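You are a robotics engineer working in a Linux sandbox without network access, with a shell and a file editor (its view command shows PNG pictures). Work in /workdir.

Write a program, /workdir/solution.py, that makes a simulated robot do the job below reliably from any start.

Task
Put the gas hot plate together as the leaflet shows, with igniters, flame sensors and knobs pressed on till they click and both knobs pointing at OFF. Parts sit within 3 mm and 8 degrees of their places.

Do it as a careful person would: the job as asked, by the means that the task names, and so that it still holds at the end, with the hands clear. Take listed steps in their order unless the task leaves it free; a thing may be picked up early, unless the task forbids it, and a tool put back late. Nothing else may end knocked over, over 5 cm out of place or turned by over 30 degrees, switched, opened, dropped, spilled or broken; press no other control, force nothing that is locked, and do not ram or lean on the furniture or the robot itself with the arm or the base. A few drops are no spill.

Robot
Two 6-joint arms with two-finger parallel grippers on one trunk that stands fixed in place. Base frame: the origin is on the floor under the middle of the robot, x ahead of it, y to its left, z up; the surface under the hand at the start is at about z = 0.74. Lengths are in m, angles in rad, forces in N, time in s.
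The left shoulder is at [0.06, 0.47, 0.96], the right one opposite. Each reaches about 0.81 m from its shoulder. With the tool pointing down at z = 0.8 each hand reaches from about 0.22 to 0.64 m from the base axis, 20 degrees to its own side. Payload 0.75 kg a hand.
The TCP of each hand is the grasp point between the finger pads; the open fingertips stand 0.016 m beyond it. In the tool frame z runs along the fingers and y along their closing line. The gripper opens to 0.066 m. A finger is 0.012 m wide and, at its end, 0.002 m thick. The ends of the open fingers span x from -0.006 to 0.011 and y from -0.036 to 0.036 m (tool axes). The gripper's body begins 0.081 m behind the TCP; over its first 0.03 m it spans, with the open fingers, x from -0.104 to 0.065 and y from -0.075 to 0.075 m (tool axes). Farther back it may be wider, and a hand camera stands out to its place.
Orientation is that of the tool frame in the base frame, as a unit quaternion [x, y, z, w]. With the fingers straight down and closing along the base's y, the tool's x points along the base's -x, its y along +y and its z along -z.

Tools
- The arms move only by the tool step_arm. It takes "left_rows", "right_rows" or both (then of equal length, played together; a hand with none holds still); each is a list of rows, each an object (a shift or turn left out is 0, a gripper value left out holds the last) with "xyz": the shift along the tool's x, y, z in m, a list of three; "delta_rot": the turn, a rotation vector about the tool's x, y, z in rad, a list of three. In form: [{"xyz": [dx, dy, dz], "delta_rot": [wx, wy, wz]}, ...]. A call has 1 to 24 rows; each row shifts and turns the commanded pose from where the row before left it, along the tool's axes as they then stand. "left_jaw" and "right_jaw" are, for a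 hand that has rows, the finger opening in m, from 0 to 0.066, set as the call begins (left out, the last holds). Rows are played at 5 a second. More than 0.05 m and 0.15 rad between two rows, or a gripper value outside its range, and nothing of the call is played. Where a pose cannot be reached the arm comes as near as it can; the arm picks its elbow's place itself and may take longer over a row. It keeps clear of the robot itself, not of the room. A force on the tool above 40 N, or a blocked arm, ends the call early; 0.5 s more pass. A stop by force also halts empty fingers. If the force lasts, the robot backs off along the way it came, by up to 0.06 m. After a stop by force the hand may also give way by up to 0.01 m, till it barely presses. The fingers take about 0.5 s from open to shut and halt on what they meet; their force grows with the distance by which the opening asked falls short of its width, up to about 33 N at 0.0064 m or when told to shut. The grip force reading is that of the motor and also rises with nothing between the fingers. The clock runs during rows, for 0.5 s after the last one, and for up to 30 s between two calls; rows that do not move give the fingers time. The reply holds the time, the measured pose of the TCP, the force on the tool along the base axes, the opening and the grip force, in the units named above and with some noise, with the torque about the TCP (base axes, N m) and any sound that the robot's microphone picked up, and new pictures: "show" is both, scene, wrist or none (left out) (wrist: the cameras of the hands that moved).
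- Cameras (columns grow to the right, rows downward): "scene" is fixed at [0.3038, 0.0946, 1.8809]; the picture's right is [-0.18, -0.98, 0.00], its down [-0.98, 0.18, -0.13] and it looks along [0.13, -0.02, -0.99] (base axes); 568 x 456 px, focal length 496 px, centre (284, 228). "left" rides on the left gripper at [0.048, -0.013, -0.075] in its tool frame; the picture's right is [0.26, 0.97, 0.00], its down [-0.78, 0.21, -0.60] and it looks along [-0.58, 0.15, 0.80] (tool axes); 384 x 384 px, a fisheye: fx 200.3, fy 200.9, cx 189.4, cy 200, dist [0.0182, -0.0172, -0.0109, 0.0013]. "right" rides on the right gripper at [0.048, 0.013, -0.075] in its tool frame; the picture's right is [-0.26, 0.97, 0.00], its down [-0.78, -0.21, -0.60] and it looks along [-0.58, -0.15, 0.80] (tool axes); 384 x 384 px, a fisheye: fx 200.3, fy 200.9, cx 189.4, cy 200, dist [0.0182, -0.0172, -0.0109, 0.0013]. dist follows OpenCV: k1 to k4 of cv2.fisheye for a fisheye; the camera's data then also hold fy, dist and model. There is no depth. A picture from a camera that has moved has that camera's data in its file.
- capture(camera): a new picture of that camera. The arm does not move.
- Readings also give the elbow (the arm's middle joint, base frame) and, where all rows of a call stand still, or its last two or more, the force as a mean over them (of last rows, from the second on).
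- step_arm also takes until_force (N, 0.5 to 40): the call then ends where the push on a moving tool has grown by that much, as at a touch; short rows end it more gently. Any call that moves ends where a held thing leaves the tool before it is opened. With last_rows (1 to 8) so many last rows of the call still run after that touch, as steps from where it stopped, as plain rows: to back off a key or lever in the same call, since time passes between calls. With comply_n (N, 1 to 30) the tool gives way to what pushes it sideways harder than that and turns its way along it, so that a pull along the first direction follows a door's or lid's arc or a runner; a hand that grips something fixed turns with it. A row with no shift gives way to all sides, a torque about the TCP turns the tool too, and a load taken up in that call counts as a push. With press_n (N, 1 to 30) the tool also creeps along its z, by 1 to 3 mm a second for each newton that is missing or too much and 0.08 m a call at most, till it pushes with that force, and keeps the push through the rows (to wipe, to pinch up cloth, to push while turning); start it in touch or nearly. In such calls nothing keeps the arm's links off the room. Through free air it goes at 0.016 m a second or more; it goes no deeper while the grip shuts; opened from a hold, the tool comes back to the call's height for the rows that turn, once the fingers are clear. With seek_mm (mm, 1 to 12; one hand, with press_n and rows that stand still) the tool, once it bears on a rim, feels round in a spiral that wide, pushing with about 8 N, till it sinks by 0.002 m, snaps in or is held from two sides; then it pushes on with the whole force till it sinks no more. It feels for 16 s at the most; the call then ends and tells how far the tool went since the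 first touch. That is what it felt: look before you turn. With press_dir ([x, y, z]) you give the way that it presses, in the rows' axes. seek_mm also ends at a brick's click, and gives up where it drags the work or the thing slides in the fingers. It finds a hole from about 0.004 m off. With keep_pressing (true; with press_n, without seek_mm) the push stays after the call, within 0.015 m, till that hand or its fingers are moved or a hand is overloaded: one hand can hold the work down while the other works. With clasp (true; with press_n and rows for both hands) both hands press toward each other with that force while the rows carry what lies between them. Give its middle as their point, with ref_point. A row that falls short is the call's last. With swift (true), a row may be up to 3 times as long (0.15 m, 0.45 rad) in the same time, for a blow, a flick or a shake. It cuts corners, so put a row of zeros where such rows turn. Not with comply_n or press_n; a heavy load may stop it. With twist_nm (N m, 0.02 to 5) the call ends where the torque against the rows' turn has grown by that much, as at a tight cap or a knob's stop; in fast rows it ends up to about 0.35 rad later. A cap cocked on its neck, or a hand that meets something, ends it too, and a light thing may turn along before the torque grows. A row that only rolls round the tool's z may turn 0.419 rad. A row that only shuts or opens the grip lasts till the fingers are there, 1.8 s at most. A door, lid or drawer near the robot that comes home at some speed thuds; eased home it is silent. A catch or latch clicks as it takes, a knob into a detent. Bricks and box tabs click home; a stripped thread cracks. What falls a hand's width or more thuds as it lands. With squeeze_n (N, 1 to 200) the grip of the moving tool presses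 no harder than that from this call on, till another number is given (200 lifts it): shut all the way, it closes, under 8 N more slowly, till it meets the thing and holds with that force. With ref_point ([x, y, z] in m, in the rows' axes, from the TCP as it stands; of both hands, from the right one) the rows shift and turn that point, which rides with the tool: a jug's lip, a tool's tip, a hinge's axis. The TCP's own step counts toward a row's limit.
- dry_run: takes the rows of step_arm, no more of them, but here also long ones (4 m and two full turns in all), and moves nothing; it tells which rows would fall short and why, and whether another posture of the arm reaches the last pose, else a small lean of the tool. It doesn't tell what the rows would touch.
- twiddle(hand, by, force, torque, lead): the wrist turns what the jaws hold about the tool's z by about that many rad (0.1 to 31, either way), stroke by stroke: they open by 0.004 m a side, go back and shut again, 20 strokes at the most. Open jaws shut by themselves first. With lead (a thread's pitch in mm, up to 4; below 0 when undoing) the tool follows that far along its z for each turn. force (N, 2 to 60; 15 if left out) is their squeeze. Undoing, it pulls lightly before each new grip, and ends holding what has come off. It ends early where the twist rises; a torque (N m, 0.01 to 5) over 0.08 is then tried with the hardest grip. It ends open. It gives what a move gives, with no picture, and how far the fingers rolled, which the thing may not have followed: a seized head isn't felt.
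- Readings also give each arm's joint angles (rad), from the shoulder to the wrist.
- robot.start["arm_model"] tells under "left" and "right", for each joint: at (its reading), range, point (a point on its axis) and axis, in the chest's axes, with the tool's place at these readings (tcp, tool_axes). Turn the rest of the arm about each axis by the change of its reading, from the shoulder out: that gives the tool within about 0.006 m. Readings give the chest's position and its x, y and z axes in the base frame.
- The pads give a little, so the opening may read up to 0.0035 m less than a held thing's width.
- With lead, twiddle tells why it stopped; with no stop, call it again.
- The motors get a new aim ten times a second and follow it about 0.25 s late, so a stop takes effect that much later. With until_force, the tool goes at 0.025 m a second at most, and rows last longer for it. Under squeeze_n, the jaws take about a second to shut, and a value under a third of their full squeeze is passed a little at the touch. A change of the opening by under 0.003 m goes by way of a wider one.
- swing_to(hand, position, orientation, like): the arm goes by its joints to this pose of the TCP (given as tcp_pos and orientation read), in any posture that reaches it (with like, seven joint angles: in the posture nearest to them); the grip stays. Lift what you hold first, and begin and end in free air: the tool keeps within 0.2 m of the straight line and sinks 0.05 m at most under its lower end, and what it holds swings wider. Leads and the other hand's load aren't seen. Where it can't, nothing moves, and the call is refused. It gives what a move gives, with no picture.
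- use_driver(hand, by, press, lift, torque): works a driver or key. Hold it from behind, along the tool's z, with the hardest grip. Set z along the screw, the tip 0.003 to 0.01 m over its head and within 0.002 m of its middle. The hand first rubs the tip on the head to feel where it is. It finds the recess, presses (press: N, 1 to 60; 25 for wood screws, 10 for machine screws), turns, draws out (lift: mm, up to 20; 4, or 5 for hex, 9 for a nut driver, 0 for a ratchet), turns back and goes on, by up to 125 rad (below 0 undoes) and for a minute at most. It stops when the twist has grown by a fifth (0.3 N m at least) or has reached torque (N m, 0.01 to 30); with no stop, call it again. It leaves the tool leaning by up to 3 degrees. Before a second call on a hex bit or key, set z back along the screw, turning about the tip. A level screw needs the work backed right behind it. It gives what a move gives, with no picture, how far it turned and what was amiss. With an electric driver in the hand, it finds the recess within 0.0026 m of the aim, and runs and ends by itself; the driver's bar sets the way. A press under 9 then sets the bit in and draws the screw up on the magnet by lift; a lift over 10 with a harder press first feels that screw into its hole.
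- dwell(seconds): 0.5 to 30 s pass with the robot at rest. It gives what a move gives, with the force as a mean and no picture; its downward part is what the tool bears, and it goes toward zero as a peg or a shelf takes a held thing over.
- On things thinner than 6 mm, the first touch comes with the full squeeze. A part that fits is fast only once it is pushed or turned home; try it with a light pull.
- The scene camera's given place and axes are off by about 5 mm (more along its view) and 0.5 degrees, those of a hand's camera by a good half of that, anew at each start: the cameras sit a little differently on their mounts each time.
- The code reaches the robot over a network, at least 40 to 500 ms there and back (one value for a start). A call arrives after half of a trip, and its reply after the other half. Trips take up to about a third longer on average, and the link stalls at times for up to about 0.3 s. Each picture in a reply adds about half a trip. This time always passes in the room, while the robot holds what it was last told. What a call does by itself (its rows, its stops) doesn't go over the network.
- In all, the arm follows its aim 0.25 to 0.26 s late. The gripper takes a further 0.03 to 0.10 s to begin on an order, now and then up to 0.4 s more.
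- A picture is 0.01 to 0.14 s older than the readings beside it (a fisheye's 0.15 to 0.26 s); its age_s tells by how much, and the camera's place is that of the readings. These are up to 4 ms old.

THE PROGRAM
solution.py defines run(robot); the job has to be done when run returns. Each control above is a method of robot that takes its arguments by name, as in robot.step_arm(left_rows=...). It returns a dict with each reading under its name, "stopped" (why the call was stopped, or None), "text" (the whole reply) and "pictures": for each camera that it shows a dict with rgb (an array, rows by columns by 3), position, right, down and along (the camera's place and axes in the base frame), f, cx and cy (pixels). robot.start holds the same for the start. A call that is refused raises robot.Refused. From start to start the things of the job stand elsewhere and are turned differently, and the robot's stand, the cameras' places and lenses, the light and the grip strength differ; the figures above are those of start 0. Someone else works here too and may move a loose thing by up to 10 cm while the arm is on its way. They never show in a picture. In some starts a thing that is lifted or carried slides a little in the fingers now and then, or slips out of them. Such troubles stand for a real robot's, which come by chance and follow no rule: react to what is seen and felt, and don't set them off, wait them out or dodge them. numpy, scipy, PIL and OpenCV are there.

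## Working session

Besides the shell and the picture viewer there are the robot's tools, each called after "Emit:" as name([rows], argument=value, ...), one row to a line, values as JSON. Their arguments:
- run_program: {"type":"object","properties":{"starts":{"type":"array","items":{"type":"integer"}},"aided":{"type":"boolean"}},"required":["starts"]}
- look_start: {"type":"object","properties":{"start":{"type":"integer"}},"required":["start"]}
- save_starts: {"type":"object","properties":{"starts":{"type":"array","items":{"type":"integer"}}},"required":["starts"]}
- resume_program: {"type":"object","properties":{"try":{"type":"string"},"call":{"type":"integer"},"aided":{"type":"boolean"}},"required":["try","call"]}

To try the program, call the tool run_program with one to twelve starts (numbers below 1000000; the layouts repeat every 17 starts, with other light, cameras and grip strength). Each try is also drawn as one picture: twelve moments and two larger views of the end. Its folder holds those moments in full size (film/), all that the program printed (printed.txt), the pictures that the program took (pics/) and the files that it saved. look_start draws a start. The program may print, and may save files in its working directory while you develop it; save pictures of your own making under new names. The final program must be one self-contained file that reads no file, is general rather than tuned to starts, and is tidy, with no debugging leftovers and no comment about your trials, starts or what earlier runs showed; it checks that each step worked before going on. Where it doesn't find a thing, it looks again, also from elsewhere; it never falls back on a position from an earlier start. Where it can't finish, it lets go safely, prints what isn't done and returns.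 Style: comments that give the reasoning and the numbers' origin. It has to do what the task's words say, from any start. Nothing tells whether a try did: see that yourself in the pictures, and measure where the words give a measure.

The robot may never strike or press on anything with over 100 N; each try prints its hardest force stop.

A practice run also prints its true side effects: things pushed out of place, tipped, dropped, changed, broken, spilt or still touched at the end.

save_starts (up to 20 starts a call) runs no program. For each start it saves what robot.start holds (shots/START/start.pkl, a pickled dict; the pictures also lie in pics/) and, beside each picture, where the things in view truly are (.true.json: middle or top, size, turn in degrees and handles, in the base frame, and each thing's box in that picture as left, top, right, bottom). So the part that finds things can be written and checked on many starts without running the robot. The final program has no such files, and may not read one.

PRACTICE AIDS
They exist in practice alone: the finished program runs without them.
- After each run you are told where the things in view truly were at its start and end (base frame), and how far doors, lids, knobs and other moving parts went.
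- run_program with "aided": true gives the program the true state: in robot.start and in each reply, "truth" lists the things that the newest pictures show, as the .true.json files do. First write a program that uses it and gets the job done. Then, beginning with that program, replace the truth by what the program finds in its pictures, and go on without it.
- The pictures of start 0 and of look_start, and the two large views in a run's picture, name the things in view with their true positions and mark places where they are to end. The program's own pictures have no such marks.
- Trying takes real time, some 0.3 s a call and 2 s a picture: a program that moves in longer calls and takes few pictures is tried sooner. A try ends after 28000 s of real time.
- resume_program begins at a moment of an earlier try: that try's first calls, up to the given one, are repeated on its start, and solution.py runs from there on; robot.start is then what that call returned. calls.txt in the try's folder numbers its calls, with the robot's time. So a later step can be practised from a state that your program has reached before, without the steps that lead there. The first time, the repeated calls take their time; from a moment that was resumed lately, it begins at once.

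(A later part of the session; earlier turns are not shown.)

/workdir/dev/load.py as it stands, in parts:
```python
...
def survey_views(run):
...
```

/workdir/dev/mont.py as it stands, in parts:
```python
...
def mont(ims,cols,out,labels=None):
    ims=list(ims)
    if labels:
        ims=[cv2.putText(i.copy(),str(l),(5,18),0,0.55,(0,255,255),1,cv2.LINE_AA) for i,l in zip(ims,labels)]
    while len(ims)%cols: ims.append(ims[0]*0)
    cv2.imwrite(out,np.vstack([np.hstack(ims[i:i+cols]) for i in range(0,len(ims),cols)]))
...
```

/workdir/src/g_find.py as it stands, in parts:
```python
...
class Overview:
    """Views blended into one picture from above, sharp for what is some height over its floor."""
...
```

```bash
cd /workdir && cat src/f_rig.py src/g_find.py; for f in mk.sh rec.py x0.py x2.py x3.py load.py; do echo "#### $f"; cat dev/$f; done
```

```text
# ---------------------------------------------------------------- calibration

class Rig:
    """A Kalman filter for the arms' and cameras' errors and the places of case and board.

    Every picture is fitted to the outlines of the case, the mat and the fingers. Fixed joint
    zeros, base pose, camera mount and sag then explain the readings to about 1 mm; what is
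    left goes into a shift that belongs to the newest picture alone.
    """

    ARMS = {'left': slice(0, 20), 'right': slice(20, 40)}
    SCENE, OWN, CASE, BOARD = slice(40, 46), slice(46, 52), slice(52, 55), slice(55, 58)

    def __init__(self, robot):
        self.robot, self.state = robot, np.zeros(58)
        # The task gives 2 to 6 degrees for the hands and 5 mm and 0.5 degrees for the cameras.
        arm = np.r_[[0.02] * 3, [0.045] * 3, [0.005] * 3, [0.008] * 3, [0.0035] * 3, [0.004] * 3, 0.03, 0.03]
        self.cov = np.diag(np.r_[arm, arm, 0.005, 0.005, 0.015, [0.009] * 3, np.ones(12)] ** 2)
        self.arms = {side: Arm(robot, side, self.state[part]) for side, part in self.ARMS.items()}

    def forget(self, part, deviations):
        self.cov[part, :] = self.cov[:, part] = 0
        self.cov[part, part] = np.diag(np.square(deviations))

    @property
    def case(self):
        x, y, yaw = self.state[self.CASE]
        return frame(rot(Z * yaw), (x, y, CASE_Z))

    @property
    def board(self):
        x, y, yaw = self.state[self.BOARD]
        return frame(rot(Z * yaw), (x, y, BOARD_Z))

    def camera(self, view):
        if view.hand is None:
            return moved(view.read, self.state[self.SCENE])
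        return moved(view.hand.pose_at(view.q) @ view.hand.mount, self.state[self.OWN])

    def observe(self, view, shape, place, others=(), least=0.45, pixels=25):
        """Fits a shape that stands at place() and learns from the fit if it is good."""
        view.pose, guess = self.camera(view), place()
        slopes = np.zeros((6, len(self.state)))
        for i, value in enumerate(self.state.copy()):
            self.state[i] += 1e-6
            change = view.pose @ inv(self.camera(view)) @ place() @ inv(guess)
            self.state[i] = value
            slopes[:, i] = between(view.pose, change @ view.pose) / 1e-6
        cov = slopes @ self.cov @ slopes.T + spread(0.02, 0.01)
        fit = Fit([view], shape, guess, cov, others, pos(view.pose))
        doubt = fit.doubt()
        if doubt > 1.5:
            fit.search()
        fit.settle((3, 2, 1.5))
        if fit.quality < least or fit.support < pixels:
            return None
        gain = self.cov @ slopes.T @ np.linalg.inv(cov)
        self.state += gain @ fit.offset()
        self.cov -= gain @ (cov - np.linalg.inv(fit.information)) @ gain.T
        view.pose = self.camera(view)
        return fit

    def view(self, arm):
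        """The arm's newest picture, at the camera pose that the filter expects."""
        view = View(arm.reply['pictures'][arm.side])
        view.hand, view.q, view.jaw = arm, arm.q, arm.jaw
        self.state[self.OWN] = 0
        self.forget(self.OWN, [0.7 * MM] * 3 + [0.15 * DEG] * 3)
        view.pose = self.camera(view)
        return view

    def tool(self, view):
        return self.camera(view) @ inv(view.hand.mount)

    def mask_fingers(self, view):
        mask, t = np.zeros(view.clear.shape, np.uint8), np.linspace(0, 1, 7)[:, None, None, None]
        for solid in fingers(view.jaw):
            chords = (solid.corners[:, None] * t + solid.corners * (1 - t)).reshape(-1, 3)
            uv = view.pixels(at(inv(view.hand.mount), chords))
            cv2.fillConvexPoly(mask, cv2.convexHull(np.rint(uv).astype(np.int32)), 1)
        view.clear &= cv2.dilate(mask, np.ones((5, 5), np.uint8)) == 0
        view.clear[368:] = False    # the gripper's body


# ---------------------------------------------------------------- finding things

def grid(low, high, pitch, z=0.0):
    x, y = np.meshgrid(np.arange(low[0], high[0], pitch), np.arange(low[1], high[1], pitch), indexing='ij')
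    return np.dstack([x, y, np.full_like(x, z)])


def log_colours(view, points):
    """In logarithms, differences between places don't depend on exposure or colour cast."""
    uv = view.project(points)
    return np.log(sample(view.rgb.astype(np.float32), uv) + 8), view.shows(uv)


def beyond(points, pose, half):
    """How far points lie outside a rectangle, seen from above; below zero inside."""
    return (np.abs(at(inv(pose), points)[..., :2]) - half).max(-1)


def floor_under(points, rig):
    return np.select([beyond(points, rig.case, CASE_HALF) < 0, beyond(points, rig.board, BOARD_HALF) < 0],
                     [CASE_Z, BOARD_Z], TABLE_Z)


class Overview:
    """Views blended into one picture from above, sharp for what is some height over its floor."""

    PITCH = 2 * MM

    def __init__(self, rig, views, height):
        self.points = at(rig.board, grid((-0.27, -0.58), (0.30, 0.58), self.PITCH))
        floor = floor_under(self.points, rig)
        self.points[..., 2] = floor + height
        total, self.weight = np.zeros(self.points.shape, np.float32), np.full(floor.shape, 1e-6, np.float32)
        for view in views:
            colours, seen = log_colours(view, self.points)
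            seen[seen] = unhidden(self.points[seen], pos(view.pose), [(CASE[:2], rig.case)])
            mat = seen & (floor == BOARD_Z)
            if mat.sum() > 500:
                # Near, steep views count most; each fades out toward its borders.
                sight = pos(view.pose) - self.points
                sharpness = view.focal[0] * MM * sight[..., 2] / (sight * sight).sum(-1)
                fade = cv2.distanceTransform(seen.astype(np.uint8), cv2.DIST_L2, 3).clip(0, 8) / 8
                weight = (fade ** 2 * sharpness ** 3 * (1 if view.hand else 0.1)).astype(np.float32)
                total += (colours - np.median(colours[mat], 0)) * weight[..., None]
                self.weight += weight
        self.image = total / self.weight[..., None]
#### mk.sh
#!/bin/bash
cd /workdir; cat src/[a-z]*_*.py dev/rec.py "$@" > solution.py; python3 -m py_compile solution.py
#### rec.py
import pickle,time,sys,traceback,base64
np.set_printoptions(precision=2, suppress=True, linewidth=170)
class Recorder:
    def __init__(s,robot): s.r=robot;s.start=robot.start;s.Refused=robot.Refused;s.log=[];s.rig=None;s.tag='';s.notes=[]
    def __getattr__(s,name):
        def call(**kw):
            reply=getattr(s.r,name)(**kw)
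            s.log.append((name,kw,dict(reply),s.tag));return reply
        return call
    def save(s): pickle.dump((dict(s.start),s.log,s.notes),open('log.pkl','wb'))
def extra(r): return [l for l in r['text'].split('\n') if not l.startswith(('clock','left_','right_','chest','left joints','right joints'))]
def say(arm,tag,goal=None):
    r=arm.reply;h=arm.side
    print(len(arm.robot.log),tag,'p',pos(arm.pose)*1e3,'' if goal is None else between(goal,arm.pose)[:3]*1e3,'F',r[h+'_wrist_force'],'w',r[h+'_gripper_width'],r[h+'_grip_force'],*extra(r))
def snap(rig): return dict(state=rig.state.copy(),cov=rig.cov.copy(),arms={h:(a.aim.copy(),a.way.copy(),a.learned.copy(),a.nominal_mount.copy()) for h,a in rig.arms.items()})
def restore(rig,s):
    rig.state[:]=s['state'];rig.cov[:]=s['cov']
    for h,a in rig.arms.items(): a.aim,a.way,a.learned,a.nominal_mount=s['arms'][h]
def run(robot):
    rec=Recorder(robot)
    try: main(rec)
    except Exception: traceback.print_exc(file=sys.stdout)
    rec.save()
#### x0.py
def travel(arm,goal,safe=0.90,drop=True,**kw):
    here=arm.pose;up=arm.line([shift(Z*max(0,safe-here[2,3]))@here],0.04)
    over=shift(Z*max(0,safe-goal[2,3]))@goal
    a,b=up[-1],arm.joints_for(over,np.zeros(6));n=int(np.abs((b-a)*[1,1,1,.7,.7,.7]).max()/0.08)+1;path=up
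    for k in range(1,n+1):
        q=a+(b-a)*k/n;T=arm.pose_at(q)
        path.append(arm.joints_for(shift(Z*max(0,safe-T[2,3]))@T,q) if k<n else q)
    if drop: path+=arm.line([goal],0.02,b)
    return arm.follow(path,**kw)
def park(arm): travel(arm,frame(pointing(0.0),arm.chain.shoulder*[1,1.05,0]+[0.22,0,1.03]),0.95)
def look(rig,arm):
    v=rig.view(arm);rig.mask_fingers(v)
    f1=rig.observe(v,CASE,lambda:rig.case);f2=rig.observe(v,MAT,lambda:rig.board,[(CASE,rig.case)])
    rig.robot.notes.append(('view',len(rig.robot.log)-1,arm.side,v.pose,rig.tool(v),rig.case,rig.board))
    v.fits=[f and round(float(f.quality),2) for f in (f1,f2)]
    return v
def calibrate(rig,arm):
    sg=1 if arm.side=='left' else -1;b=pos(rig.board);shots=[]
    for x,y,ro in ((0,.10,0),(-.07,.02,25),(-.08,.2,-25),(.05,.28,30),(0.03,0.12,-40)):
        p=np.array([b[0]+x,b[1]+sg*y,0.93]);travel(arm,frame(pointing(arm.heading_to(p)+sg*ro*DEG,0.1),p),0.93,rest=2,picture=True);shots.append(arm.reply)
    v=rig.view(arm);v.rgb=np.mean([r['pictures'][arm.side]['rgb'] for r in shots],0)
    f=rig.observe(v,fingers(v.jaw,(FINGER,)),lambda:rig.tool(v));print('fingers',f and f.quality)
    for r in shots: arm.note(r);print(look(rig,arm).fits,end=' ')
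    print(arm.errors*1e3)
def begin(robot):
    rig=Rig(robot);T={}
    for t in robot.start['truth']: T.setdefault(t['name'],[]).append(t)
    c=T['hot plate case'][0]['centre'];rig.state[rig.CASE]=[*c[:2],0];rig.state[rig.BOARD]=[c[0]-.055,c[1],0]
    rig.forget(rig.CASE,[1e-4]*3);rig.forget(rig.BOARD,[1e-3]*3)
    L,R=rig.arms['left'],rig.arms['right']
    park(L);calibrate(rig,R);park(R);calibrate(rig,L)
    return rig,L,R,T
def descend(arm,goal,tag,n=2,**kw):
    arm.follow(arm.line([goal],0.008),rest=2,**kw);say(arm,tag,goal)
def grasp(rig,arm,G,jaw,squeeze=200):
    travel(arm,shift(Z*0.045)@G,rest=2,picture=True,jaw=jaw);print(look(rig,arm).fits)
    descend(arm,shift(Z*0.012)@G,'above');descend(arm,G,'at',picture=True);look(rig,arm)
    arm.play([STILL]*3,jaw=0,picture=True,squeeze_n=squeeze);say(arm,'shut',G);look(rig,arm)
    arm.follow(arm.line([shift(Z*0.05)@G],0.01),rest=2,picture=True);say(arm,'lifted');look(rig,arm)
def pinch(p,heading,tilt,local=(4,0,11)): return frame(pointing(heading,tilt*DEG),p)@shift(-np.array(local)*MM)
#### x2.py
STIFF=np.array([43,265,227,10,37,10.])
def jac(ch,q):
    T=ch.pose(q);return np.array([between(T,ch.pose(q+1e-6*e))/1e-6 for e in np.eye(6)]).T
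def push(arm,goal,forces,**kw):
    q=arm.joints_for(goal,arm.q);give=jac(arm.chain,q)[:3].T@-Z/STIFF
    return arm.follow([q+give*f for f in forces],**kw)
def present(rig,A,B,point,tilt,els=(25,0,-30)):
    sg=1 if A.side=='left' else -1;c=np.array([0.36,0.02*sg,1.0])
    travel(A,frame(pointing(A.heading_to(c),tilt*DEG),c)@shift(-point),0.95,rest=2,picture=True);look(rig,A)
    hd=B.heading_to(c);first=True
    for el in els:
        d=rot(Z*hd)@rot(Y*el*DEG)@X
        Rm=pointing(hd,(90-el-25)*DEG);G=frame(Rm,c-d*0.135-Rm@pos(B.mount))
        if first: travel(B,shift(-rot(Z*hd)@X*0.06)@G,0.98)
        first=False
        B.follow(B.line([G],0.02),rest=2,picture=True);look(rig,B);say(B,'shown',G)
    B.follow(B.line([shift(-rot(Z*hd)@X*0.08+Z*0.03)@G],0.02));park(B)
def seat(rig,A,S,jaw,force=0,high=0.03):
    travel(A,shift(Z*high)@S,0.92,rest=2,picture=True);print(look(rig,A).fits)
    descend(A,shift(Z*0.016)@S,'near',picture=True);look(rig,A)
    A.follow(A.line([S],0.003));push(A,S,[0,0],picture=True);say(A,'in',S);look(rig,A)
    if force:
        for f in force: push(A,S,[f/2,f,f,f],picture=True);say(A,'push%d'%f,S);look(rig,A)
    P=A.pose;push(A,P,[0,0,0]);say(A,'relax',S)
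    A.play([STILL]*3,jaw=jaw,picture=True);say(A,'open',S);look(rig,A)
    A.follow(A.line([shift(Z*0.04)@S],0.01),rest=2,picture=True);say(A,'up',shift(Z*0.04)@S);look(rig,A)
def side(rig,A,p,ahead,z,tilt,dh=0):
    hd=A.heading_to(p)+dh*DEG;G=frame(pointing(hd,tilt*DEG),np.r_[p[:2],z]-rot(Z*hd)@X*ahead)
    travel(A,G,0.88,rest=2,picture=True,jaw=0.066);print(len(A.robot.log),look(rig,A).fits)
def main(robot):
    rig,L,R,T=begin(robot);loc=np.array([4,0,11])*MM
    C=lambda x,y,z: at(rig.case,np.array([x,y,z])*MM)
    for p,z in (((0.36,0.29,0),0.79),((0.586,0.347,0),0.835),((0.397,0.395,0),0.795),((0.47,0.216,0),0.80),((0.34,0.17,0),0.795)):
        p=np.array(p);side(rig,L,p,0.03,z+0.01,0);side(rig,L,p,0.02 if z<0.82 else 0.05,z,42)
    robot.notes.append(('snap',len(robot.log),snap(rig)))
    p=np.array([0.47,0.216,0.752+0.017]);grasp(rig,L,pinch(p,L.heading_to(p),28),0.03)
    present(rig,L,R,loc,28)
    s=C(46,95,4+17);seat(rig,L,pinch(s,L.heading_to(s),28),0.025,(5,10))
    p=np.array([0.34,0.17,0.752+0.021]);grasp(rig,L,pinch(p,L.heading_to(p),22),0.066)
    present(rig,L,R,loc,22)
    s=C(12,95,4+21);seat(rig,L,pinch(s,L.heading_to(s),22),0.066,(3,),0.04)
    park(L)
    p=np.array([0.34,-0.068,0.752+0.012]);grasp(rig,R,pinch(p,R.heading_to(p),22),0.066)
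    present(rig,R,L,loc,22)
#### x3.py
def rectified(view, points):
    uv = view.project(points)
    return np.log(sample(view.rgb.astype(np.float32), uv) + 8), view.shows(uv)
def grid(low, high, pitch, z=0.0):
    x, y = np.meshgrid(np.arange(low[0], high[0], pitch), np.arange(low[1], high[1], pitch), indexing='ij')
    return np.dstack([x, y, np.full_like(x, z)])
def find_rectangle(view, z, half, tone, around, reach):
    pitch = 4 * MM
    points = grid(around - 0.7, around + 0.7, pitch, z)
    image, seen = rectified(view, points)
    image = image @ TONES[tone]
    image = np.clip(image - np.median(image[seen]), *np.percentile(image[seen] - np.median(image[seen]), (50, 96))) * seen
    near = np.abs(points[..., :2] - around).max(-1) < reach
    offsets, best = grid([-0.48] * 2, [0.481] * 2, pitch), (-np.inf,)
    for yaw in np.arange(-30, 31, 2) * DEG:
        beyond = (np.abs(offsets @ rot(Z * yaw))[..., :2] - half).max(-1)
        inner, outer = (-0.03 < beyond) & (beyond < 0), (0 < beyond) & (beyond < 0.03)
        score = np.where(near, cv2.filter2D(image, -1, inner / inner.sum() - outer / outer.sum()), -1)
        best = max(best, (score.max(), *points.reshape(-1, 3)[score.argmax(), :2], yaw))
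    return best
def park_pose(arm):
    sg=np.sign(arm.chain.shoulder[1]);return frame(pointing(sg*0.35),arm.chain.shoulder*[1,1,0]+[0.21,sg*0.08,1.03])
def shot(rig,arm,p,ro,tilt):
    p=np.array(p);d=(p-arm.chain.shoulder)*[1,1,0];p-=d*max(0,1-(0.555+0.19*np.sin(tilt))/norm(d))
    G=frame(pointing(arm.heading_to(p)+ro,tilt),p);ok=arm.travel(G,0.93,rest=2,picture=True)
    print('miss',between(G,arm.pose)[:3]*1e3,ok,arm.q)
    return arm.reply
def main(robot):
    rig=Rig(robot);L,R=rig.arms.values()
    for A in (L,R): A.swing(A.joints_for(park_pose(A),np.zeros(6)));print(A.adrift,between(park_pose(A),A.pose)*1e3,extra(A.reply))
    v=View(robot.capture(camera='scene')['pictures']['scene'])
    b=find_rectangle(v,BOARD_Z,BOARD_HALF,GREEN,np.array([0.5,0]),0.25);c=find_rectangle(v,CASE_Z,CASE_HALF,LIGHT,np.array(b[1:3]),0.16);print(np.array(b),np.array(c))
    rig.state[rig.BOARD]=b[1:];rig.state[rig.CASE]=c[1:]
    rig.forget(rig.CASE,[.008,.008,.03]);rig.forget(rig.BOARD,[.008,.008,.03])
    print([f and f.quality for f in (rig.observe(v,CASE,lambda:rig.case),rig.observe(v,MAT,lambda:rig.board,[(CASE,rig.case)]))])
    for A,sg in ((R,-1),(L,1)):
        shots=[shot(rig,A,at(rig.board,[x,sg*y,0.178]),sg*ro*DEG,t*DEG) for x,y,ro,t in ((0.02,.11,0,8),(-.09,.02,25,5),(-.11,.19,-25,0),(-.10,.38,-20,0),(.09,.39,-10,0),(.06,.25,30,6))]
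        v=rig.view(A);v.rgb=np.mean([r['pictures'][A.side]['rgb'] for r in shots],0)
        f=rig.observe(v,fingers(v.jaw,(FINGER,)),lambda:rig.tool(v));print('fingers',f and f.quality)
        for r in shots: A.note(r);print(look(rig,A).fits,end=' ')
        print(A.errors*1e3)
        if robot.start['truth'] and sg<0:
            for x,y,z,t,ro in ((0,-.10,.06,28,0),(-.02,-.10,.05,35,-25)):
                p=at(rig.case,[x,y,z]);A.travel(frame(pointing(A.heading_to(p)+ro*DEG,t*DEG),p),0.9,rest=2,picture=True);print(look(rig,A).fits,A.q)
        A.travel(park_pose(A),0.95)
    print(rig.state[rig.CASE]*1e3,rig.state[rig.BOARD]*1e3,[t['centre'] for t in robot.start['truth'] if 'hot' in t['name']])
    robot.notes.append(('snap',len(robot.log),snap(rig)))
#### load.py
import glob
for f in sorted(glob.glob('/workdir/src/[a-z]*_*.py')): exec(open(f).read())
exec(open('/workdir/dev/tools.py').read())
def oldviews(run):
    start,log,notes=pickle.load(open(f'/workdir/runs/{run}/log.pkl','rb'));V={}
    class R: pass
    r=R();r.start=start;rig=Rig(r)
    order=[i for i,l in enumerate(log) if l[0]=='step_arm' and l[2]['pictures']]
    for n in notes:
        if n[0]=='view':
            _,i,side,pose,tool,case,board=n
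            if run.startswith('012'): i=order.pop(0)
            rep=log[i][2]
            if side not in rep['pictures']: continue
            A=rig.arms[side];A.note(rep);v=rig.view(A);A.nominal_mount=inv(tool)@pose;rig.mask_fingers(v);v.pose=pose;v.tool=tool;v.case=case;v.board=board;v.side=side;V[i+1]=v
    return V
def zoom(v,p,mm,size=300,things=(),others=()):
    half=mm*MM/norm(pos(v.pose)-p)*200;sc=size/2/half
    c=v.project(np.array(p));M=np.array([[sc,0,size/2-sc*c[0]],[0,sc,size/2-sc*c[1]]])
    im=cv2.warpAffine(v.rgb[:,:,::-1],M,(size,size),flags=cv2.INTER_CUBIC)
    im=(255*(im/255.)**0.7).astype(np.uint8)
    for shape,T in things:
        for u in Edges(v,shape,T,others,2.0).uv: cv2.circle(im,tuple(np.rint((M@[*u,1])*16).astype(int)),14,(0,0,255),-1,cv2.LINE_AA,4)
    return np.ascontiguousarray(im[::-1,::-1]) if v.bends is not None else im
def survey_views(run):
    start,log,notes=pickle.load(open(f'/workdir/runs/{run}/log.pkl','rb'));V=oldviews(run)
    class R: pass
    r=R();r.start=start;rig=Rig(r);s=[n for n in notes if n[0]=='snap'][-1][2];rig.state[:]=s['state'];rig.cov[:]=s['cov']
    vs=[v for k,v in sorted(V.items()) if v.tool[2,3]>0.9]
    for v in vs: v.pose=rig.board@inv(v.board)@v.pose
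    sc=View([l for l in log if l[0]=='capture'][0][2]['pictures']['scene']);sc.pose=rig.camera(sc)
    return rig,vs+[sc],start['truth']
```

```bash
cd /workdir && for f in tools.py par.py mont.py; do echo "#### $f"; cat dev/$f; done; ls shots/0 shots/0/pics; cat shots/0/pics/000_scene.true.json | head -c 5000; ls tmp | head -80
```

```text
#### tools.py
import pickle,sys,time,os
sys.path.insert(0,'/workdir/dev')
from mont import mont
np.set_printoptions(precision=2, suppress=True, linewidth=200)
def draw(view,things,sc=3,im=None,col=(0,0,255),gap=3.0,others=()):
    if im is None: im=cv2.resize(view.rgb[:,:,::-1],None,fx=sc,fy=sc,interpolation=cv2.INTER_CUBIC)
    for shape,T in things:
        for u in Edges(view,shape,T,others,gap).uv: cv2.circle(im,tuple(np.rint(((u+.5)*sc-.5)*16).astype(int)),12,col,-1,cv2.LINE_AA,4)
    return im
def crop(im,view,p,half,sc):
    c=((view.project(np.array(p))+.5)*sc).astype(int);h=int(half*sc)
    im=cv2.copyMakeBorder(im,h,h,h,h,0);c=np.clip(c,0,np.array(im.shape[1::-1])-2*h)
    return np.ascontiguousarray(im[c[1]:c[1]+2*h,c[0]:c[0]+2*h][::-1,::-1])
def model_pts(view,shape,pose):
    eye=at(inv(pose),pos(view.pose));P,Tn,N,_=map(np.concatenate,zip(*[r for s in shape for r in s.outline(eye,1.2*norm(eye-s.centre)/view.focal[0])]))
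    return P,Tn,N
def resid(e,shape,pose):
    P,Tn,N=model_pts(e.view,shape,pose);v=e.view
    uv=v.project(at(pose,P));t=unit(v.project(at(pose,P+1e-5*Tn))-uv);n=t[:,::-1]*[1,-1]
    n=n*np.where(((v.project(at(pose,P+1e-5*N))-uv)*n).sum(1)<0,-1,1)[:,None]
    j=np.argmin(((e.points[:,None]-P[None])**2).sum(-1)+1e-4*(1-e.out@n.T),1)
    return ((e.found-uv[j])*n[j]).sum(1)
def ba(fn,g,free,items,poses,covs,spans=(3,2,1.5,1.5),sig=2.0,gap=2.0,p0=None):
    """items: (view,pose index,others); fn(g,view)->shape"""
    g=dict(g);g0=dict(g);poses=list(poses);p0=list(poses) if p0 is None else p0;n=len(free);m=len(poses)
    for span in spans:
        H=np.zeros((n+6*m,)*2);b=np.zeros(n+6*m);tot=0;cnt=0
        for a,k in enumerate(free): H[a,a]+=1/sig**2;b[a]+=(g0[k]-g[k])/sig**2
        for i in range(m):
            sl=slice(n+6*i,n+6*i+6);W=np.linalg.inv(covs[i] if isinstance(covs,list) else covs);H[sl,sl]+=W;b[sl]+=W@between(poses[i],p0[i])
        for v,i,others in items:
            T=poses[i];e=Edges(v,fn(g,v),T,others,gap)
            if not e.count: continue
            e.measure(span);Jm=np.zeros((e.count,n+6*m))
            for a,k in enumerate(free): Jm[:,a]=-(resid(e,fn({**g,k:g[k]+0.05},v),T)-resid(e,fn({**g,k:g[k]-0.05},v),T))/0.1
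            Jm[np.abs(Jm)>10]=0
            u,Jp=e.motion(T,pos(T));Jm[:,n+6*i:n+6*i+6]=np.einsum('ij,ijk->ik',e.out,Jp)
            r=((e.found-e.uv)*e.out).sum(1);w=e.weight/(1+(r/(0.45*span))**2)**2*4
            H+=Jm.T@(Jm*w[:,None]);b+=Jm.T@(w*r);tot+=(w*r*r).sum();cnt+=w.sum()
        d=np.linalg.solve(H,b);sd=np.sqrt(np.diag(np.linalg.inv(H)))
        for a,k in enumerate(free): g[k]+=d[a]
        poses=[moved(T,d[n+6*i:n+6*i+6]) for i,T in enumerate(poses)]
        print('span',span,'rms',round(np.sqrt(tot/cnt),3),'n',int(cnt/4))
    print(' '.join(f'{k}={g[k]:.2f}({sd[a]:.2f})' for a,k in enumerate(free)))
    return g,poses
#### par.py
def ring_f(g,v=None): return [Lathe([(g['ri'],0),(g['rb'],0),(g['rt'],g['h']),(g['rt']-1.5,g['h']),(g['rb']-1.5,1.5),(g['ri']+2,1.5),(g['ri']+2,g['hl']),(g['ri'],g['hl']),(g['ri'],0),(g['rb'],0)],ANY,rims=(2,7,8),walls=(1,),creases=(2,))]
ring_g=dict(ri=42,rb=61,rt=64,h=14,hl=4)
def head_f(g,v=None): return [Lathe([(0,g['z0']),(g['r'],g['z0']),(g['r'],g['h']),(g['rr']+g['c'],g['h']),(g['rr'],g['h']-g['c']),(g['rr'],g['h']-g['d']),(0,g['h']-g['d'])],BRASS,rims=(1,2),walls=(1,),creases=(3,)),rod(g['rs'],0,g['z0'],ANY,rims=(1,))]
head_g=dict(z0=10,r=27,h=24,rr=11,c=1.5,d=7,rs=12)
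def cap_f(g,v=None): return [Lathe([(0,g['z0']),(g['r'],g['z0']),(g['r'],g['h']-g['c']),(g['r']-g['c'],g['h']),(0,g['h'])],DARK),rod(g['rs'],0,g['z0'],DARK,rims=(1,))]
cap_g=dict(z0=6,r=28,h=15,c=1.5,rs=10)
def knob_f(g,v=None): return [rod(g['r'],0,g['hs'],DARK),block((-g['l'],-g['w'],g['hs']),(g['l'],g['w'],g['h']),DARK),block((g['p0'],-g['pw'],g['h']),(g['p1'],g['pw'],g['h']+.3),LIGHT,lines=TOP_EDGES,always=True)]
knob_g=dict(r=18,hs=5,l=16,w=4.5,h=23,p0=2,p1=15,pw=2)
def grate_f(g,v=None):
    s=[Lathe([(g['ri'],0),(g['ro'],0),(g['ro'],g['hr']),(g['ri'],g['hr']),(g['ri'],0),(g['ro'],0)],DARK,walls=())]
    for k in range(4): s+=[block((g['pi'],-g['pw'],g['hr']),(g['po'],g['pw'],g['za']),DARK,k*np.pi/2+np.pi/4),block((g['ai'],-g['aw'],g['za']),(g['ao'],g['aw'],g['h']),DARK,k*np.pi/2+np.pi/4)]
    return s
grate_g=dict(ri=67,ro=74,hr=6,pi=67,po=73,pw=3,za=44,h=54,ai=34,ao=73,aw=3)
def sensor_f(g,v=None): return [rod(g['r'],0,g['hb'],COPPER),rod(g['r2'],g['hb'],g['h2'],ANY)]
sensor_g=dict(r=5,hb=15,r2=3,h2=25)
def ign_f(g,v=None): return [rod(g['r'],0,g['hb'],LIGHT),rod(g['r2'],g['hb'],g['h2'],UNSEEN,rims=(),walls=())]
ign_g=dict(r=5,hb=22,r2=1.2,h2=28)
def joint_ba(fn,g,free,views,T,mm,cov=spread(1.5,0.3),sc=8,out='tmp/m.png',spans=(4,3,2,1.5,1.5),mid=10):
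    Ts=T if isinstance(T,list) else [T]*len(views)
    poses=[Fit([v],fn(g),t,cov).search().pose for v,t in zip(views,Ts)]
    g,poses=ba(fn,g,free,[(v,i,()) for i,v in enumerate(views)],poses,cov,spans,p0=Ts)
    print([np.round(between(t,P)[:3]*1e3,1).tolist() for t,P in zip(Ts,poses)])
    return g,[zoom(v,at(P,Z*mid*MM),mm,300,[(fn(g),P)]) for v,P in zip(views,poses)]
#### mont.py
import sys,cv2,numpy as np,glob,os
def mont(ims,cols,out,labels=None):
    ims=list(ims)
    if labels:
        ims=[cv2.putText(i.copy(),str(l),(5,18),0,0.55,(0,255,255),1,cv2.LINE_AA) for i,l in zip(ims,labels)]
    while len(ims)%cols: ims.append(ims[0]*0)
    cv2.imwrite(out,np.vstack([np.hstack(ims[i:i+cols]) for i in range(0,len(ims),cols)]))
if __name__=='__main__':
    d,out,sc,cols=sys.argv[1],sys.argv[2],float(sys.argv[3]),int(sys.argv[4])
    fs=[f for a in sys.argv[5:] for f in sorted(glob.glob(f'{d}/pics/{a}*.png'))]
    mont([cv2.resize(cv2.imread(f)[::-1,::-1],None,fx=sc,fy=sc,interpolation=cv2.INTER_CUBIC) for f in fs],cols,out,[os.path.basename(f) for f in fs])
shots/0:
pics
start.pkl

shots/0/pics:
000_left.json
000_left.png
000_left.true.json
000_right.json
000_right.png
000_right.true.json
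000_scene.json
000_scene.png
000_scene.true.json
{"time_s": 0.0, "things": [{"name": "chrome drip ring", "centre": [0.41, 0.29, 0.759], "size": [0.128, 0.125, 0.014], "yaw": -90.0, "tilt": 0, "foot_top_z": [0.752, 0.766], "box": [165, 237, 222, 285]}, {"name": "large burner head", "centre": [0.359, 0.16, 0.764], "size": [0.054, 0.054, 0.024], "yaw": 162.0, "tilt": 0, "foot_top_z": [0.752, 0.776], "box": [242, 260, 266, 281]}, {"name": "large burner cap", "centre": [0.367, -0.013, 0.759], "size": [0.056, 0.056, 0.015], "yaw": -75.0, "tilt": 0, "foot_top_z": [0.752, 0.767], "box": [317, 243, 342, 268]}, {"name": "iron grate", "centre": [0.654, 0.359, 0.779], "size": [0.148, 0.148, 0.054], "yaw": -19.0, "tilt": 0, "foot_top_z": [0.752, 0.806], "box": [115, 131, 181, 194]}, {"name": "chrome drip ring", "centre": [0.368, -0.272, 0.759], "size": [0.128, 0.125, 0.014], "yaw": 38.0, "tilt": 0, "foot_top_z": [0.752, 0.766], "box": [413, 207, 471, 263]}, {"name": "small burner head", "centre": [0.322, -0.146, 0.756], "size": [0.042, 0.042, 0.024], "yaw": -89.0, "tilt": 45, "foot_top_z": [0.733, 0.78]}, {"name": "small burner cap", "centre": [0.378, 0.071, 0.759], "size": [0.044, 0.044, 0.015], "yaw": -136.0, "tilt": 0, "foot_top_z": [0.752, 0.767], "box": [282, 248, 302, 267]}, {"name": "iron grate", "centre": [0.633, -0.301, 0.779], "size": [0.148, 0.148, 0.054], "yaw": 17.0, "tilt": 0, "foot_top_z": [0.752, 0.806], "box": [397, 85, 467, 154]}, {"name": "copper flame sensor", "centre": [0.455, 0.412, 0.766], "size": [0.01, 0.01, 0.029], "yaw": 25.0, "tilt": 0, "foot_top_z": [0.752, 0.781]}, {"name": "burner knob", "centre": [0.325, 0.389, 0.759], "size": [0.036, 0.036, 0.023], "yaw": 97.0, "tilt": 33, "foot_top_z": [0.739, 0.78], "box": [148, 296, 157, 310]}, {"name": "white igniter",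 "centre": [0.307, -0.04, 0.754], "size": [0.01, 0.01, 0.028], "yaw": 81.0, "tilt": 0, "foot_top_z": [0.74, 0.768]}, {"name": "burner knob", "centre": [0.419, -0.427, 0.758], "size": [0.036, 0.036, 0.023], "yaw": -75.0, "tilt": 28, "foot_top_z": [0.738, 0.779], "box": [493, 194, 511, 211]}, {"name": "hot plate job board", "centre": [0.5, 0.01, 0.748], "size": [0.85, 0.33, 0.017], "yaw": -90.0, "tilt": 0, "foot_top_z": [0.74, 0.757], "box": [119, 103, 504, 305]}, {"name": "hot plate case", "centre": [0.555, 0.01, 0.791], "size": [0.36, 0.19, 0.078], "yaw": -90.0, "tilt": 0, "foot_top_z": [0.752, 0.83], "box": [218, 118, 393, 231]}]}a.png
a11.png
a2.png
a5.png
al11.pkl
al2.pkl
al5.pkl
b.png
ba.pkl
ba2.pkl
k.py
m.png
o11
o2
o5
ov0.png
ov1.png
ov2.png
t.py
t2.py
z.py
```

View /workdir/start0/pics/000_scene.png

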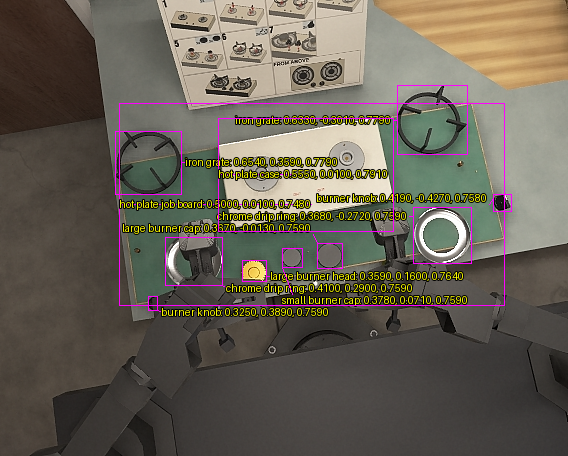

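```bash
cd /workdir && cat > tmp/t.py <<'EOF'
exec(open('/workdir/dev/load.py').read())
ims=[]
for n in (0,1,7,13):
    rig,vs,truth=survey_views(f'012_start{n}')
    o=Overview(rig,vs,0.008)
    im=np.clip(np.exp(o.image+np.log([60,95,70]))-8,0,255)
    im=(255*(im/255)**0.7).astype(np.uint8)[::-1,::-1,::-1]
    ims.append(cv2.resize(im,None,fx=1.5,fy=1.5,interpolation=cv2.INTER_CUBIC))
mont(ims,2,'tmp/a.png',(0,1,7,13))
EOF
python3 tmp/t.py; cat runs/012_start0/printed.txt | head -40; ls runs/012_start0 runs/012_start0/film; cat runs/012_start0/calls.txt | head -30
```

```text
False [ 1.6   0.3  -0.7  -5.33  7.19  2.01] []
False [ 2.   -0.4   0.    1.39  7.88  0.31] []
[0.13 0.5  0.   0.  ] [0.64 0.56 0.   0.  ]
[np.float64(0.9226241618065565), np.float64(0.8122601533433672)]
miss [ 1.29 -1.44 -2.4 ] True [ 0.66  0.78  0.8   0.    1.42 -0.  ]
miss [-0.6   0.21  0.1 ] True [ 0.93  0.8   0.77 -0.04  1.5   0.45]
miss [-1.18  0.26  0.7 ] True [ 0.71  0.32  1.58  0.    1.24 -0.44]
miss [ 0.65 -0.92 -1.  ] True [ 0.26  0.08  1.93 -0.    1.14 -0.35]
miss [-1.94  0.61  0.1 ] True [ 0.16  0.69  0.96  0.    1.49 -0.18]
miss [-1.61  0.87  0.7 ] True [ 0.44  0.66  1.01 -0.06  1.38  0.56]
fingers 0.9896995267088929
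[0.93, None] [0.9, 0.68] [0.91, 0.71] [0.74, 0.75] [None, 0.93] [0.84, 0.9] [-13.01  -9.13  10.55  40.83 -38.37  10.14  -1.54  -4.85   2.93  -8.69   4.01  -1.98   0.12  -5.08   3.62  -0.33   0.62   0.98  -0.52   1.61]
[0.75, None] [ 0.66  0.76  1.11 -0.04  0.81 -0.01]
[0.69, None] [ 0.78  0.71  1.29 -0.54  0.69  0.85]
miss [ 2.42 -0.78 -1.8 ] True [-0.65  0.79  0.79  0.    1.41 -0.  ]
miss [-2.17  2.14  0.9 ] True [-0.91  0.76  0.83  0.04  1.47 -0.45]
miss [ 0.11 -1.48 -0.9 ] True [-0.69  0.32  1.58 -0.    1.24  0.43]
miss [0.66 0.23 0.1 ] True [-0.24  0.08  1.92  0.    1.15  0.35]
miss [-3.04  1.17  0.1 ] True [-0.14  0.71  0.93  0.    1.52  0.17]
miss [ 0.96 -0.65 -0.5 ] True [-0.42  0.67  1.01  0.05  1.37 -0.55]
fingers 0.982702878830307
[0.93, None] [0.91, 0.58] [0.88, 0.62] [0.9, 0.65] [None, 0.75] [0.89, 0.78] [ 13.86  -5.78  12.25 -46.98  26.24  12.68   6.86  -1.03   0.38   2.09   1.52   2.29   3.06  -3.58  -6.94   1.65  -0.99  -1.07  -8.74   5.44]
[555.02   7.95   5.55] [500.13   7.18   4.29] [[0.5, 0.01, 0.748], [0.555, 0.01, 0.791]]
runs/012_start0:
calls.txt
film
film.png
log.pkl
pics
printed.txt
solution.py

runs/012_start0/film:
00_0s.png
01_5s.png
02_11s.png
03_18s.png
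04_25s.png
05_32s.png
06_42s.png
07_50s.png
08_56s.png
09_63s.png
10_68s.png
11_69s.png
1 2.2 s swing_to
2 4.7 s swing_to
3 4.9 s capture
4 11.3 s step_arm
5 13.7 s step_arm
6 17.6 s step_arm
7 20.4 s step_arm
8 24.6 s step_arm
9 27.6 s step_arm
10 32.5 s step_arm
11 36.2 s step_arm
12 42.1 s step_arm
13 47.1 s step_arm
14 49.5 s step_arm
15 53.1 s step_arm
16 56.0 s step_arm
17 60.2 s step_arm
18 63.2 s step_arm
19 68.5 s step_arm
```

View /workdir/tmp/a.png

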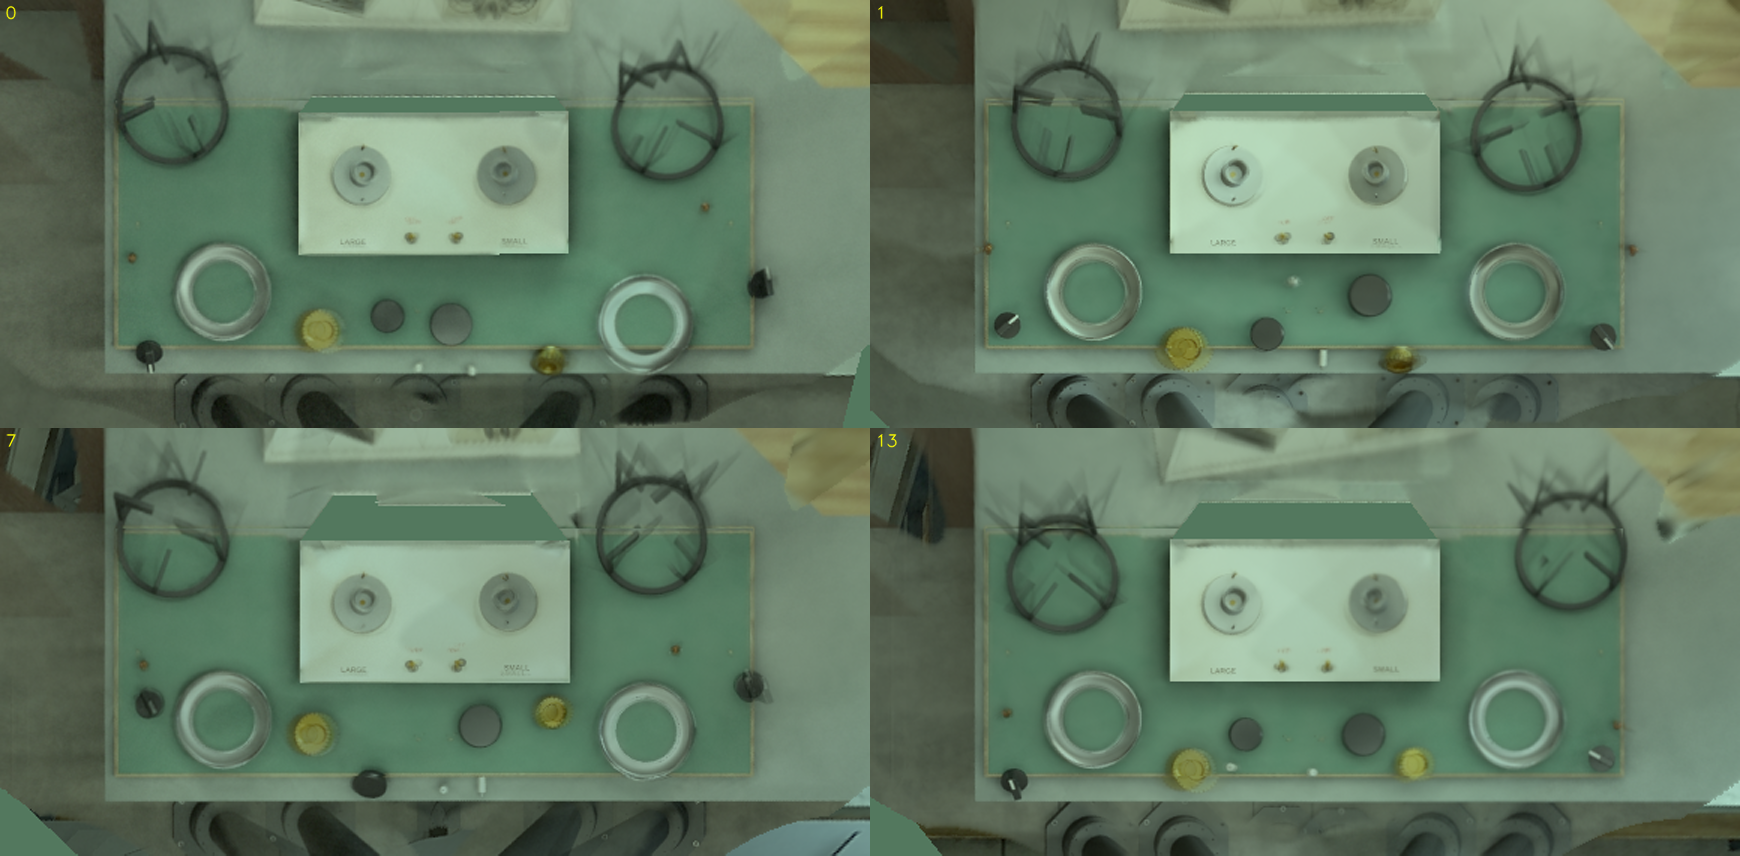

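```bash
cd /workdir && cat > tmp/t.py <<'EOF'
import json,glob,numpy as np,pickle
for n in range(17):
    T={}
    fs=glob.glob(f'shots/{n}/pics/*.true.json')
    L=[t for f in fs for t in json.load(open(f))['things']]
    for r in glob.glob(f'runs/012_start{n}'):
        s,log,_=pickle.load(open(r+'/log.pkl','rb'))
        for l in log: L+=l[2].get('truth',[])
    for t in L: T[(t['name'],round(t['centre'][0],2),round(t['centre'][1],2))]=t
    b=[t for t in T.values() if 'board' in t['name']][0]['centre']
    short={'chrome drip ring':'R','large burner head':'H','small burner head':'h','large burner cap':'C','small burner cap':'c','iron grate':'G','copper flame sensor':'S','white igniter':'I','burner knob':'K'}
    print(n,b[:2],' '.join(f"{short[t['name']]}({(t['centre'][0]-b[0])*1e3:.0f},{(t['centre'][1]-b[1])*1e3:.0f}{'' if not t['tilt'] else ',t%d'%t['tilt']}{'' if t['foot_top_z'][0]>0.75 else ',z%d'%((t['foot_top_z'][0]-.74)*1e3)})" for k,t in sorted(T.items()) if t['name'] in short))
EOF
python3 tmp/t.py
```

```text
0 [0.5, 0.01] K(-175,379,t33,z-1) K(-81,-437,t28,z-2) R(-132,-282) R(-90,280) S(-45,402) S(22,-361) G(133,-311) G(154,349) C(-133,-23) H(-141,150) c(-122,61) h(-178,-156,t45,z-7) I(-193,-50,z0) I(-189,19,z0)
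1 [0.5, -0.04] K(-149,-398) K(-134,395) R(-90,-280) R(-90,280) S(-35,-438,z0) S(-32,421) G(117,-296) G(135,316) C(-95,-86) H(-164,159) c(-146,50) h(-176,-125,t51,z-10) I(-181,-24,t90,z-2) I(-77,16)
2 [0.45, -0.04] K(-131,-393) K(-129,398) R(-119,285) R(-90,-280) S(-29,342) S(32,-401) G(80,286) G(162,-321) C(-93,-62) H(-87,175) c(-139,71) h(-110,-160) I(-157,-60) I(-66,64)
3 [0.45, 0.01] K(-162,-383) K(-114,389) R(-90,-280) R(-90,280) S(-47,-407) S(-12,386) G(126,316) G(160,-343) C(-110,-78) H(-96,145) c(-174,27,t39,z-8) h(15,-360) I(-153,-21) I(-104,63)
4 [0.45, 0.01] K(-161,-393) K(-53,385) R(-90,280) R(-39,-268) S(46,-414) G(136,337) G(160,-306) C(-110,-78) H(-110,160) c(-164,35) h(-40,-377) I(-95,81) I(-70,-7)
5 [0.5, 0.06] K(-161,-388) K(-143,406) R(-136,-221) R(-117,304) S(-30,384) G(101,326) G(134,-357) C(-158,-90) H(-129,96) c(-160,8) h(-75,-469,z0) I(-115,-22) I(-78,53)
6 [0.5, 0.06] K(-177,-421,t28,z-1) K(-112,396) R(-90,-280) R(-90,280) S(37,-391) S(48,431,z0) G(80,-286) G(110,302) C(-110,-78) H(-177,167,t37,z-10) c(-84,163) h(-110,-160) I(-157,13) I(-95,-4)
7 [0.45, 0.01] K(-68,380) K(-46,-420) R(-105,-281) R(-90,280) S(-17,387) S(3,-321) G(151,-289) G(147,349) C(-99,-60) H(-110,160) c(-174,84,t38,z-9) h(-82,-155) I(-180,-64,t90,z-2) I(-181,-12,z0)
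8 [0.45, 0.06] K(-138,389) K(-45,-400) R(-90,-280) R(-90,280) S(-16,381) S(50,-412) G(80,-286) G(96,320) C(-110,-78) H(-142,144) c(-174,9,t38,z-9) h(-110,-160) I(-178,-55,z0) I(-180,84,t90,z-2)
9 [0.5, -0.04] K(-176,-439,z0) K(-154,389) R(-136,277) R(-90,-280) G(80,286) G(124,-389,t8,z-4) C(93,-237) H(-110,160) c(-110,78) h(-80,-92) I(-88,2)
10 [0.5, 0.01] K(-174,-424,t35,z-3) K(-135,410) R(-90,-280) R(-64,289) S(-55,-362) S(-33,416) G(149,-354) G(145,358) C(-91,-33) H(-110,160) c(-149,61) h(-1,-459,z0) I(-182,-63,t90,z0) I(-161,-119)
11 [0.45, -0.04] K(-121,-417) K(-100,395) R(-90,-280) R(-90,280) S(-34,-365) S(12,404) G(110,-342) G(136,338) C(-160,-156) H(-157,156) c(-110,78) h(-82,-146) I(-96,0) I(-66,105)
12 [0.45, 0.06] K(-147,415) K(-93,-420) R(-120,284) R(-90,-280) S(-49,-420) S(4,310) G(100,-292) G(104,279) C(-144,-57) H(-157,149) c(-110,78) h(-110,-160) I(-81,-28) I(-70,63)
13 [0.55, 0.01] K(-175,386,t33,z-3) K(-141,-396) R(-90,-280) R(-90,280) S(-97,-416) S(-81,396) G(101,322) G(130,-355) C(-110,-78) H(-156,150) c(-110,78) h(-149,-143) I(-160,-10) I(-153,96)
14 [0.45, 0.01] K(-167,-431,t35,z-5) K(-174,411,t37,z-4) R(-90,-280) R(-90,280) S(-33,-410) S(-1,331) G(132,-329) G(135,362) C(-110,-78) H(-92,96) c(-136,23) h(-129,-148) I(-175,-93,z0) I(-87,15)
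15 [0.45, 0.01] K(-174,-443,z0) K(-145,409) R(-124,283) R(-115,-304) S(-89,-433,z0) S(-30,383) G(99,337) G(153,-317) C(-120,-38) H(-110,160) c(-144,84) h(-110,-160) I(-161,-104) I(-154,32)
16 [0.5, -0.04] K(-157,-397) K(-147,420) R(-90,-280) R(-90,280) S(-72,415) S(-33,-381) G(80,-286) G(103,365) C(-110,-78) H(-174,96,t43,z-12) c(-177,-159,t33,z-9) h(-110,-160) I(-187,15,z0) I(-161,-99)
```

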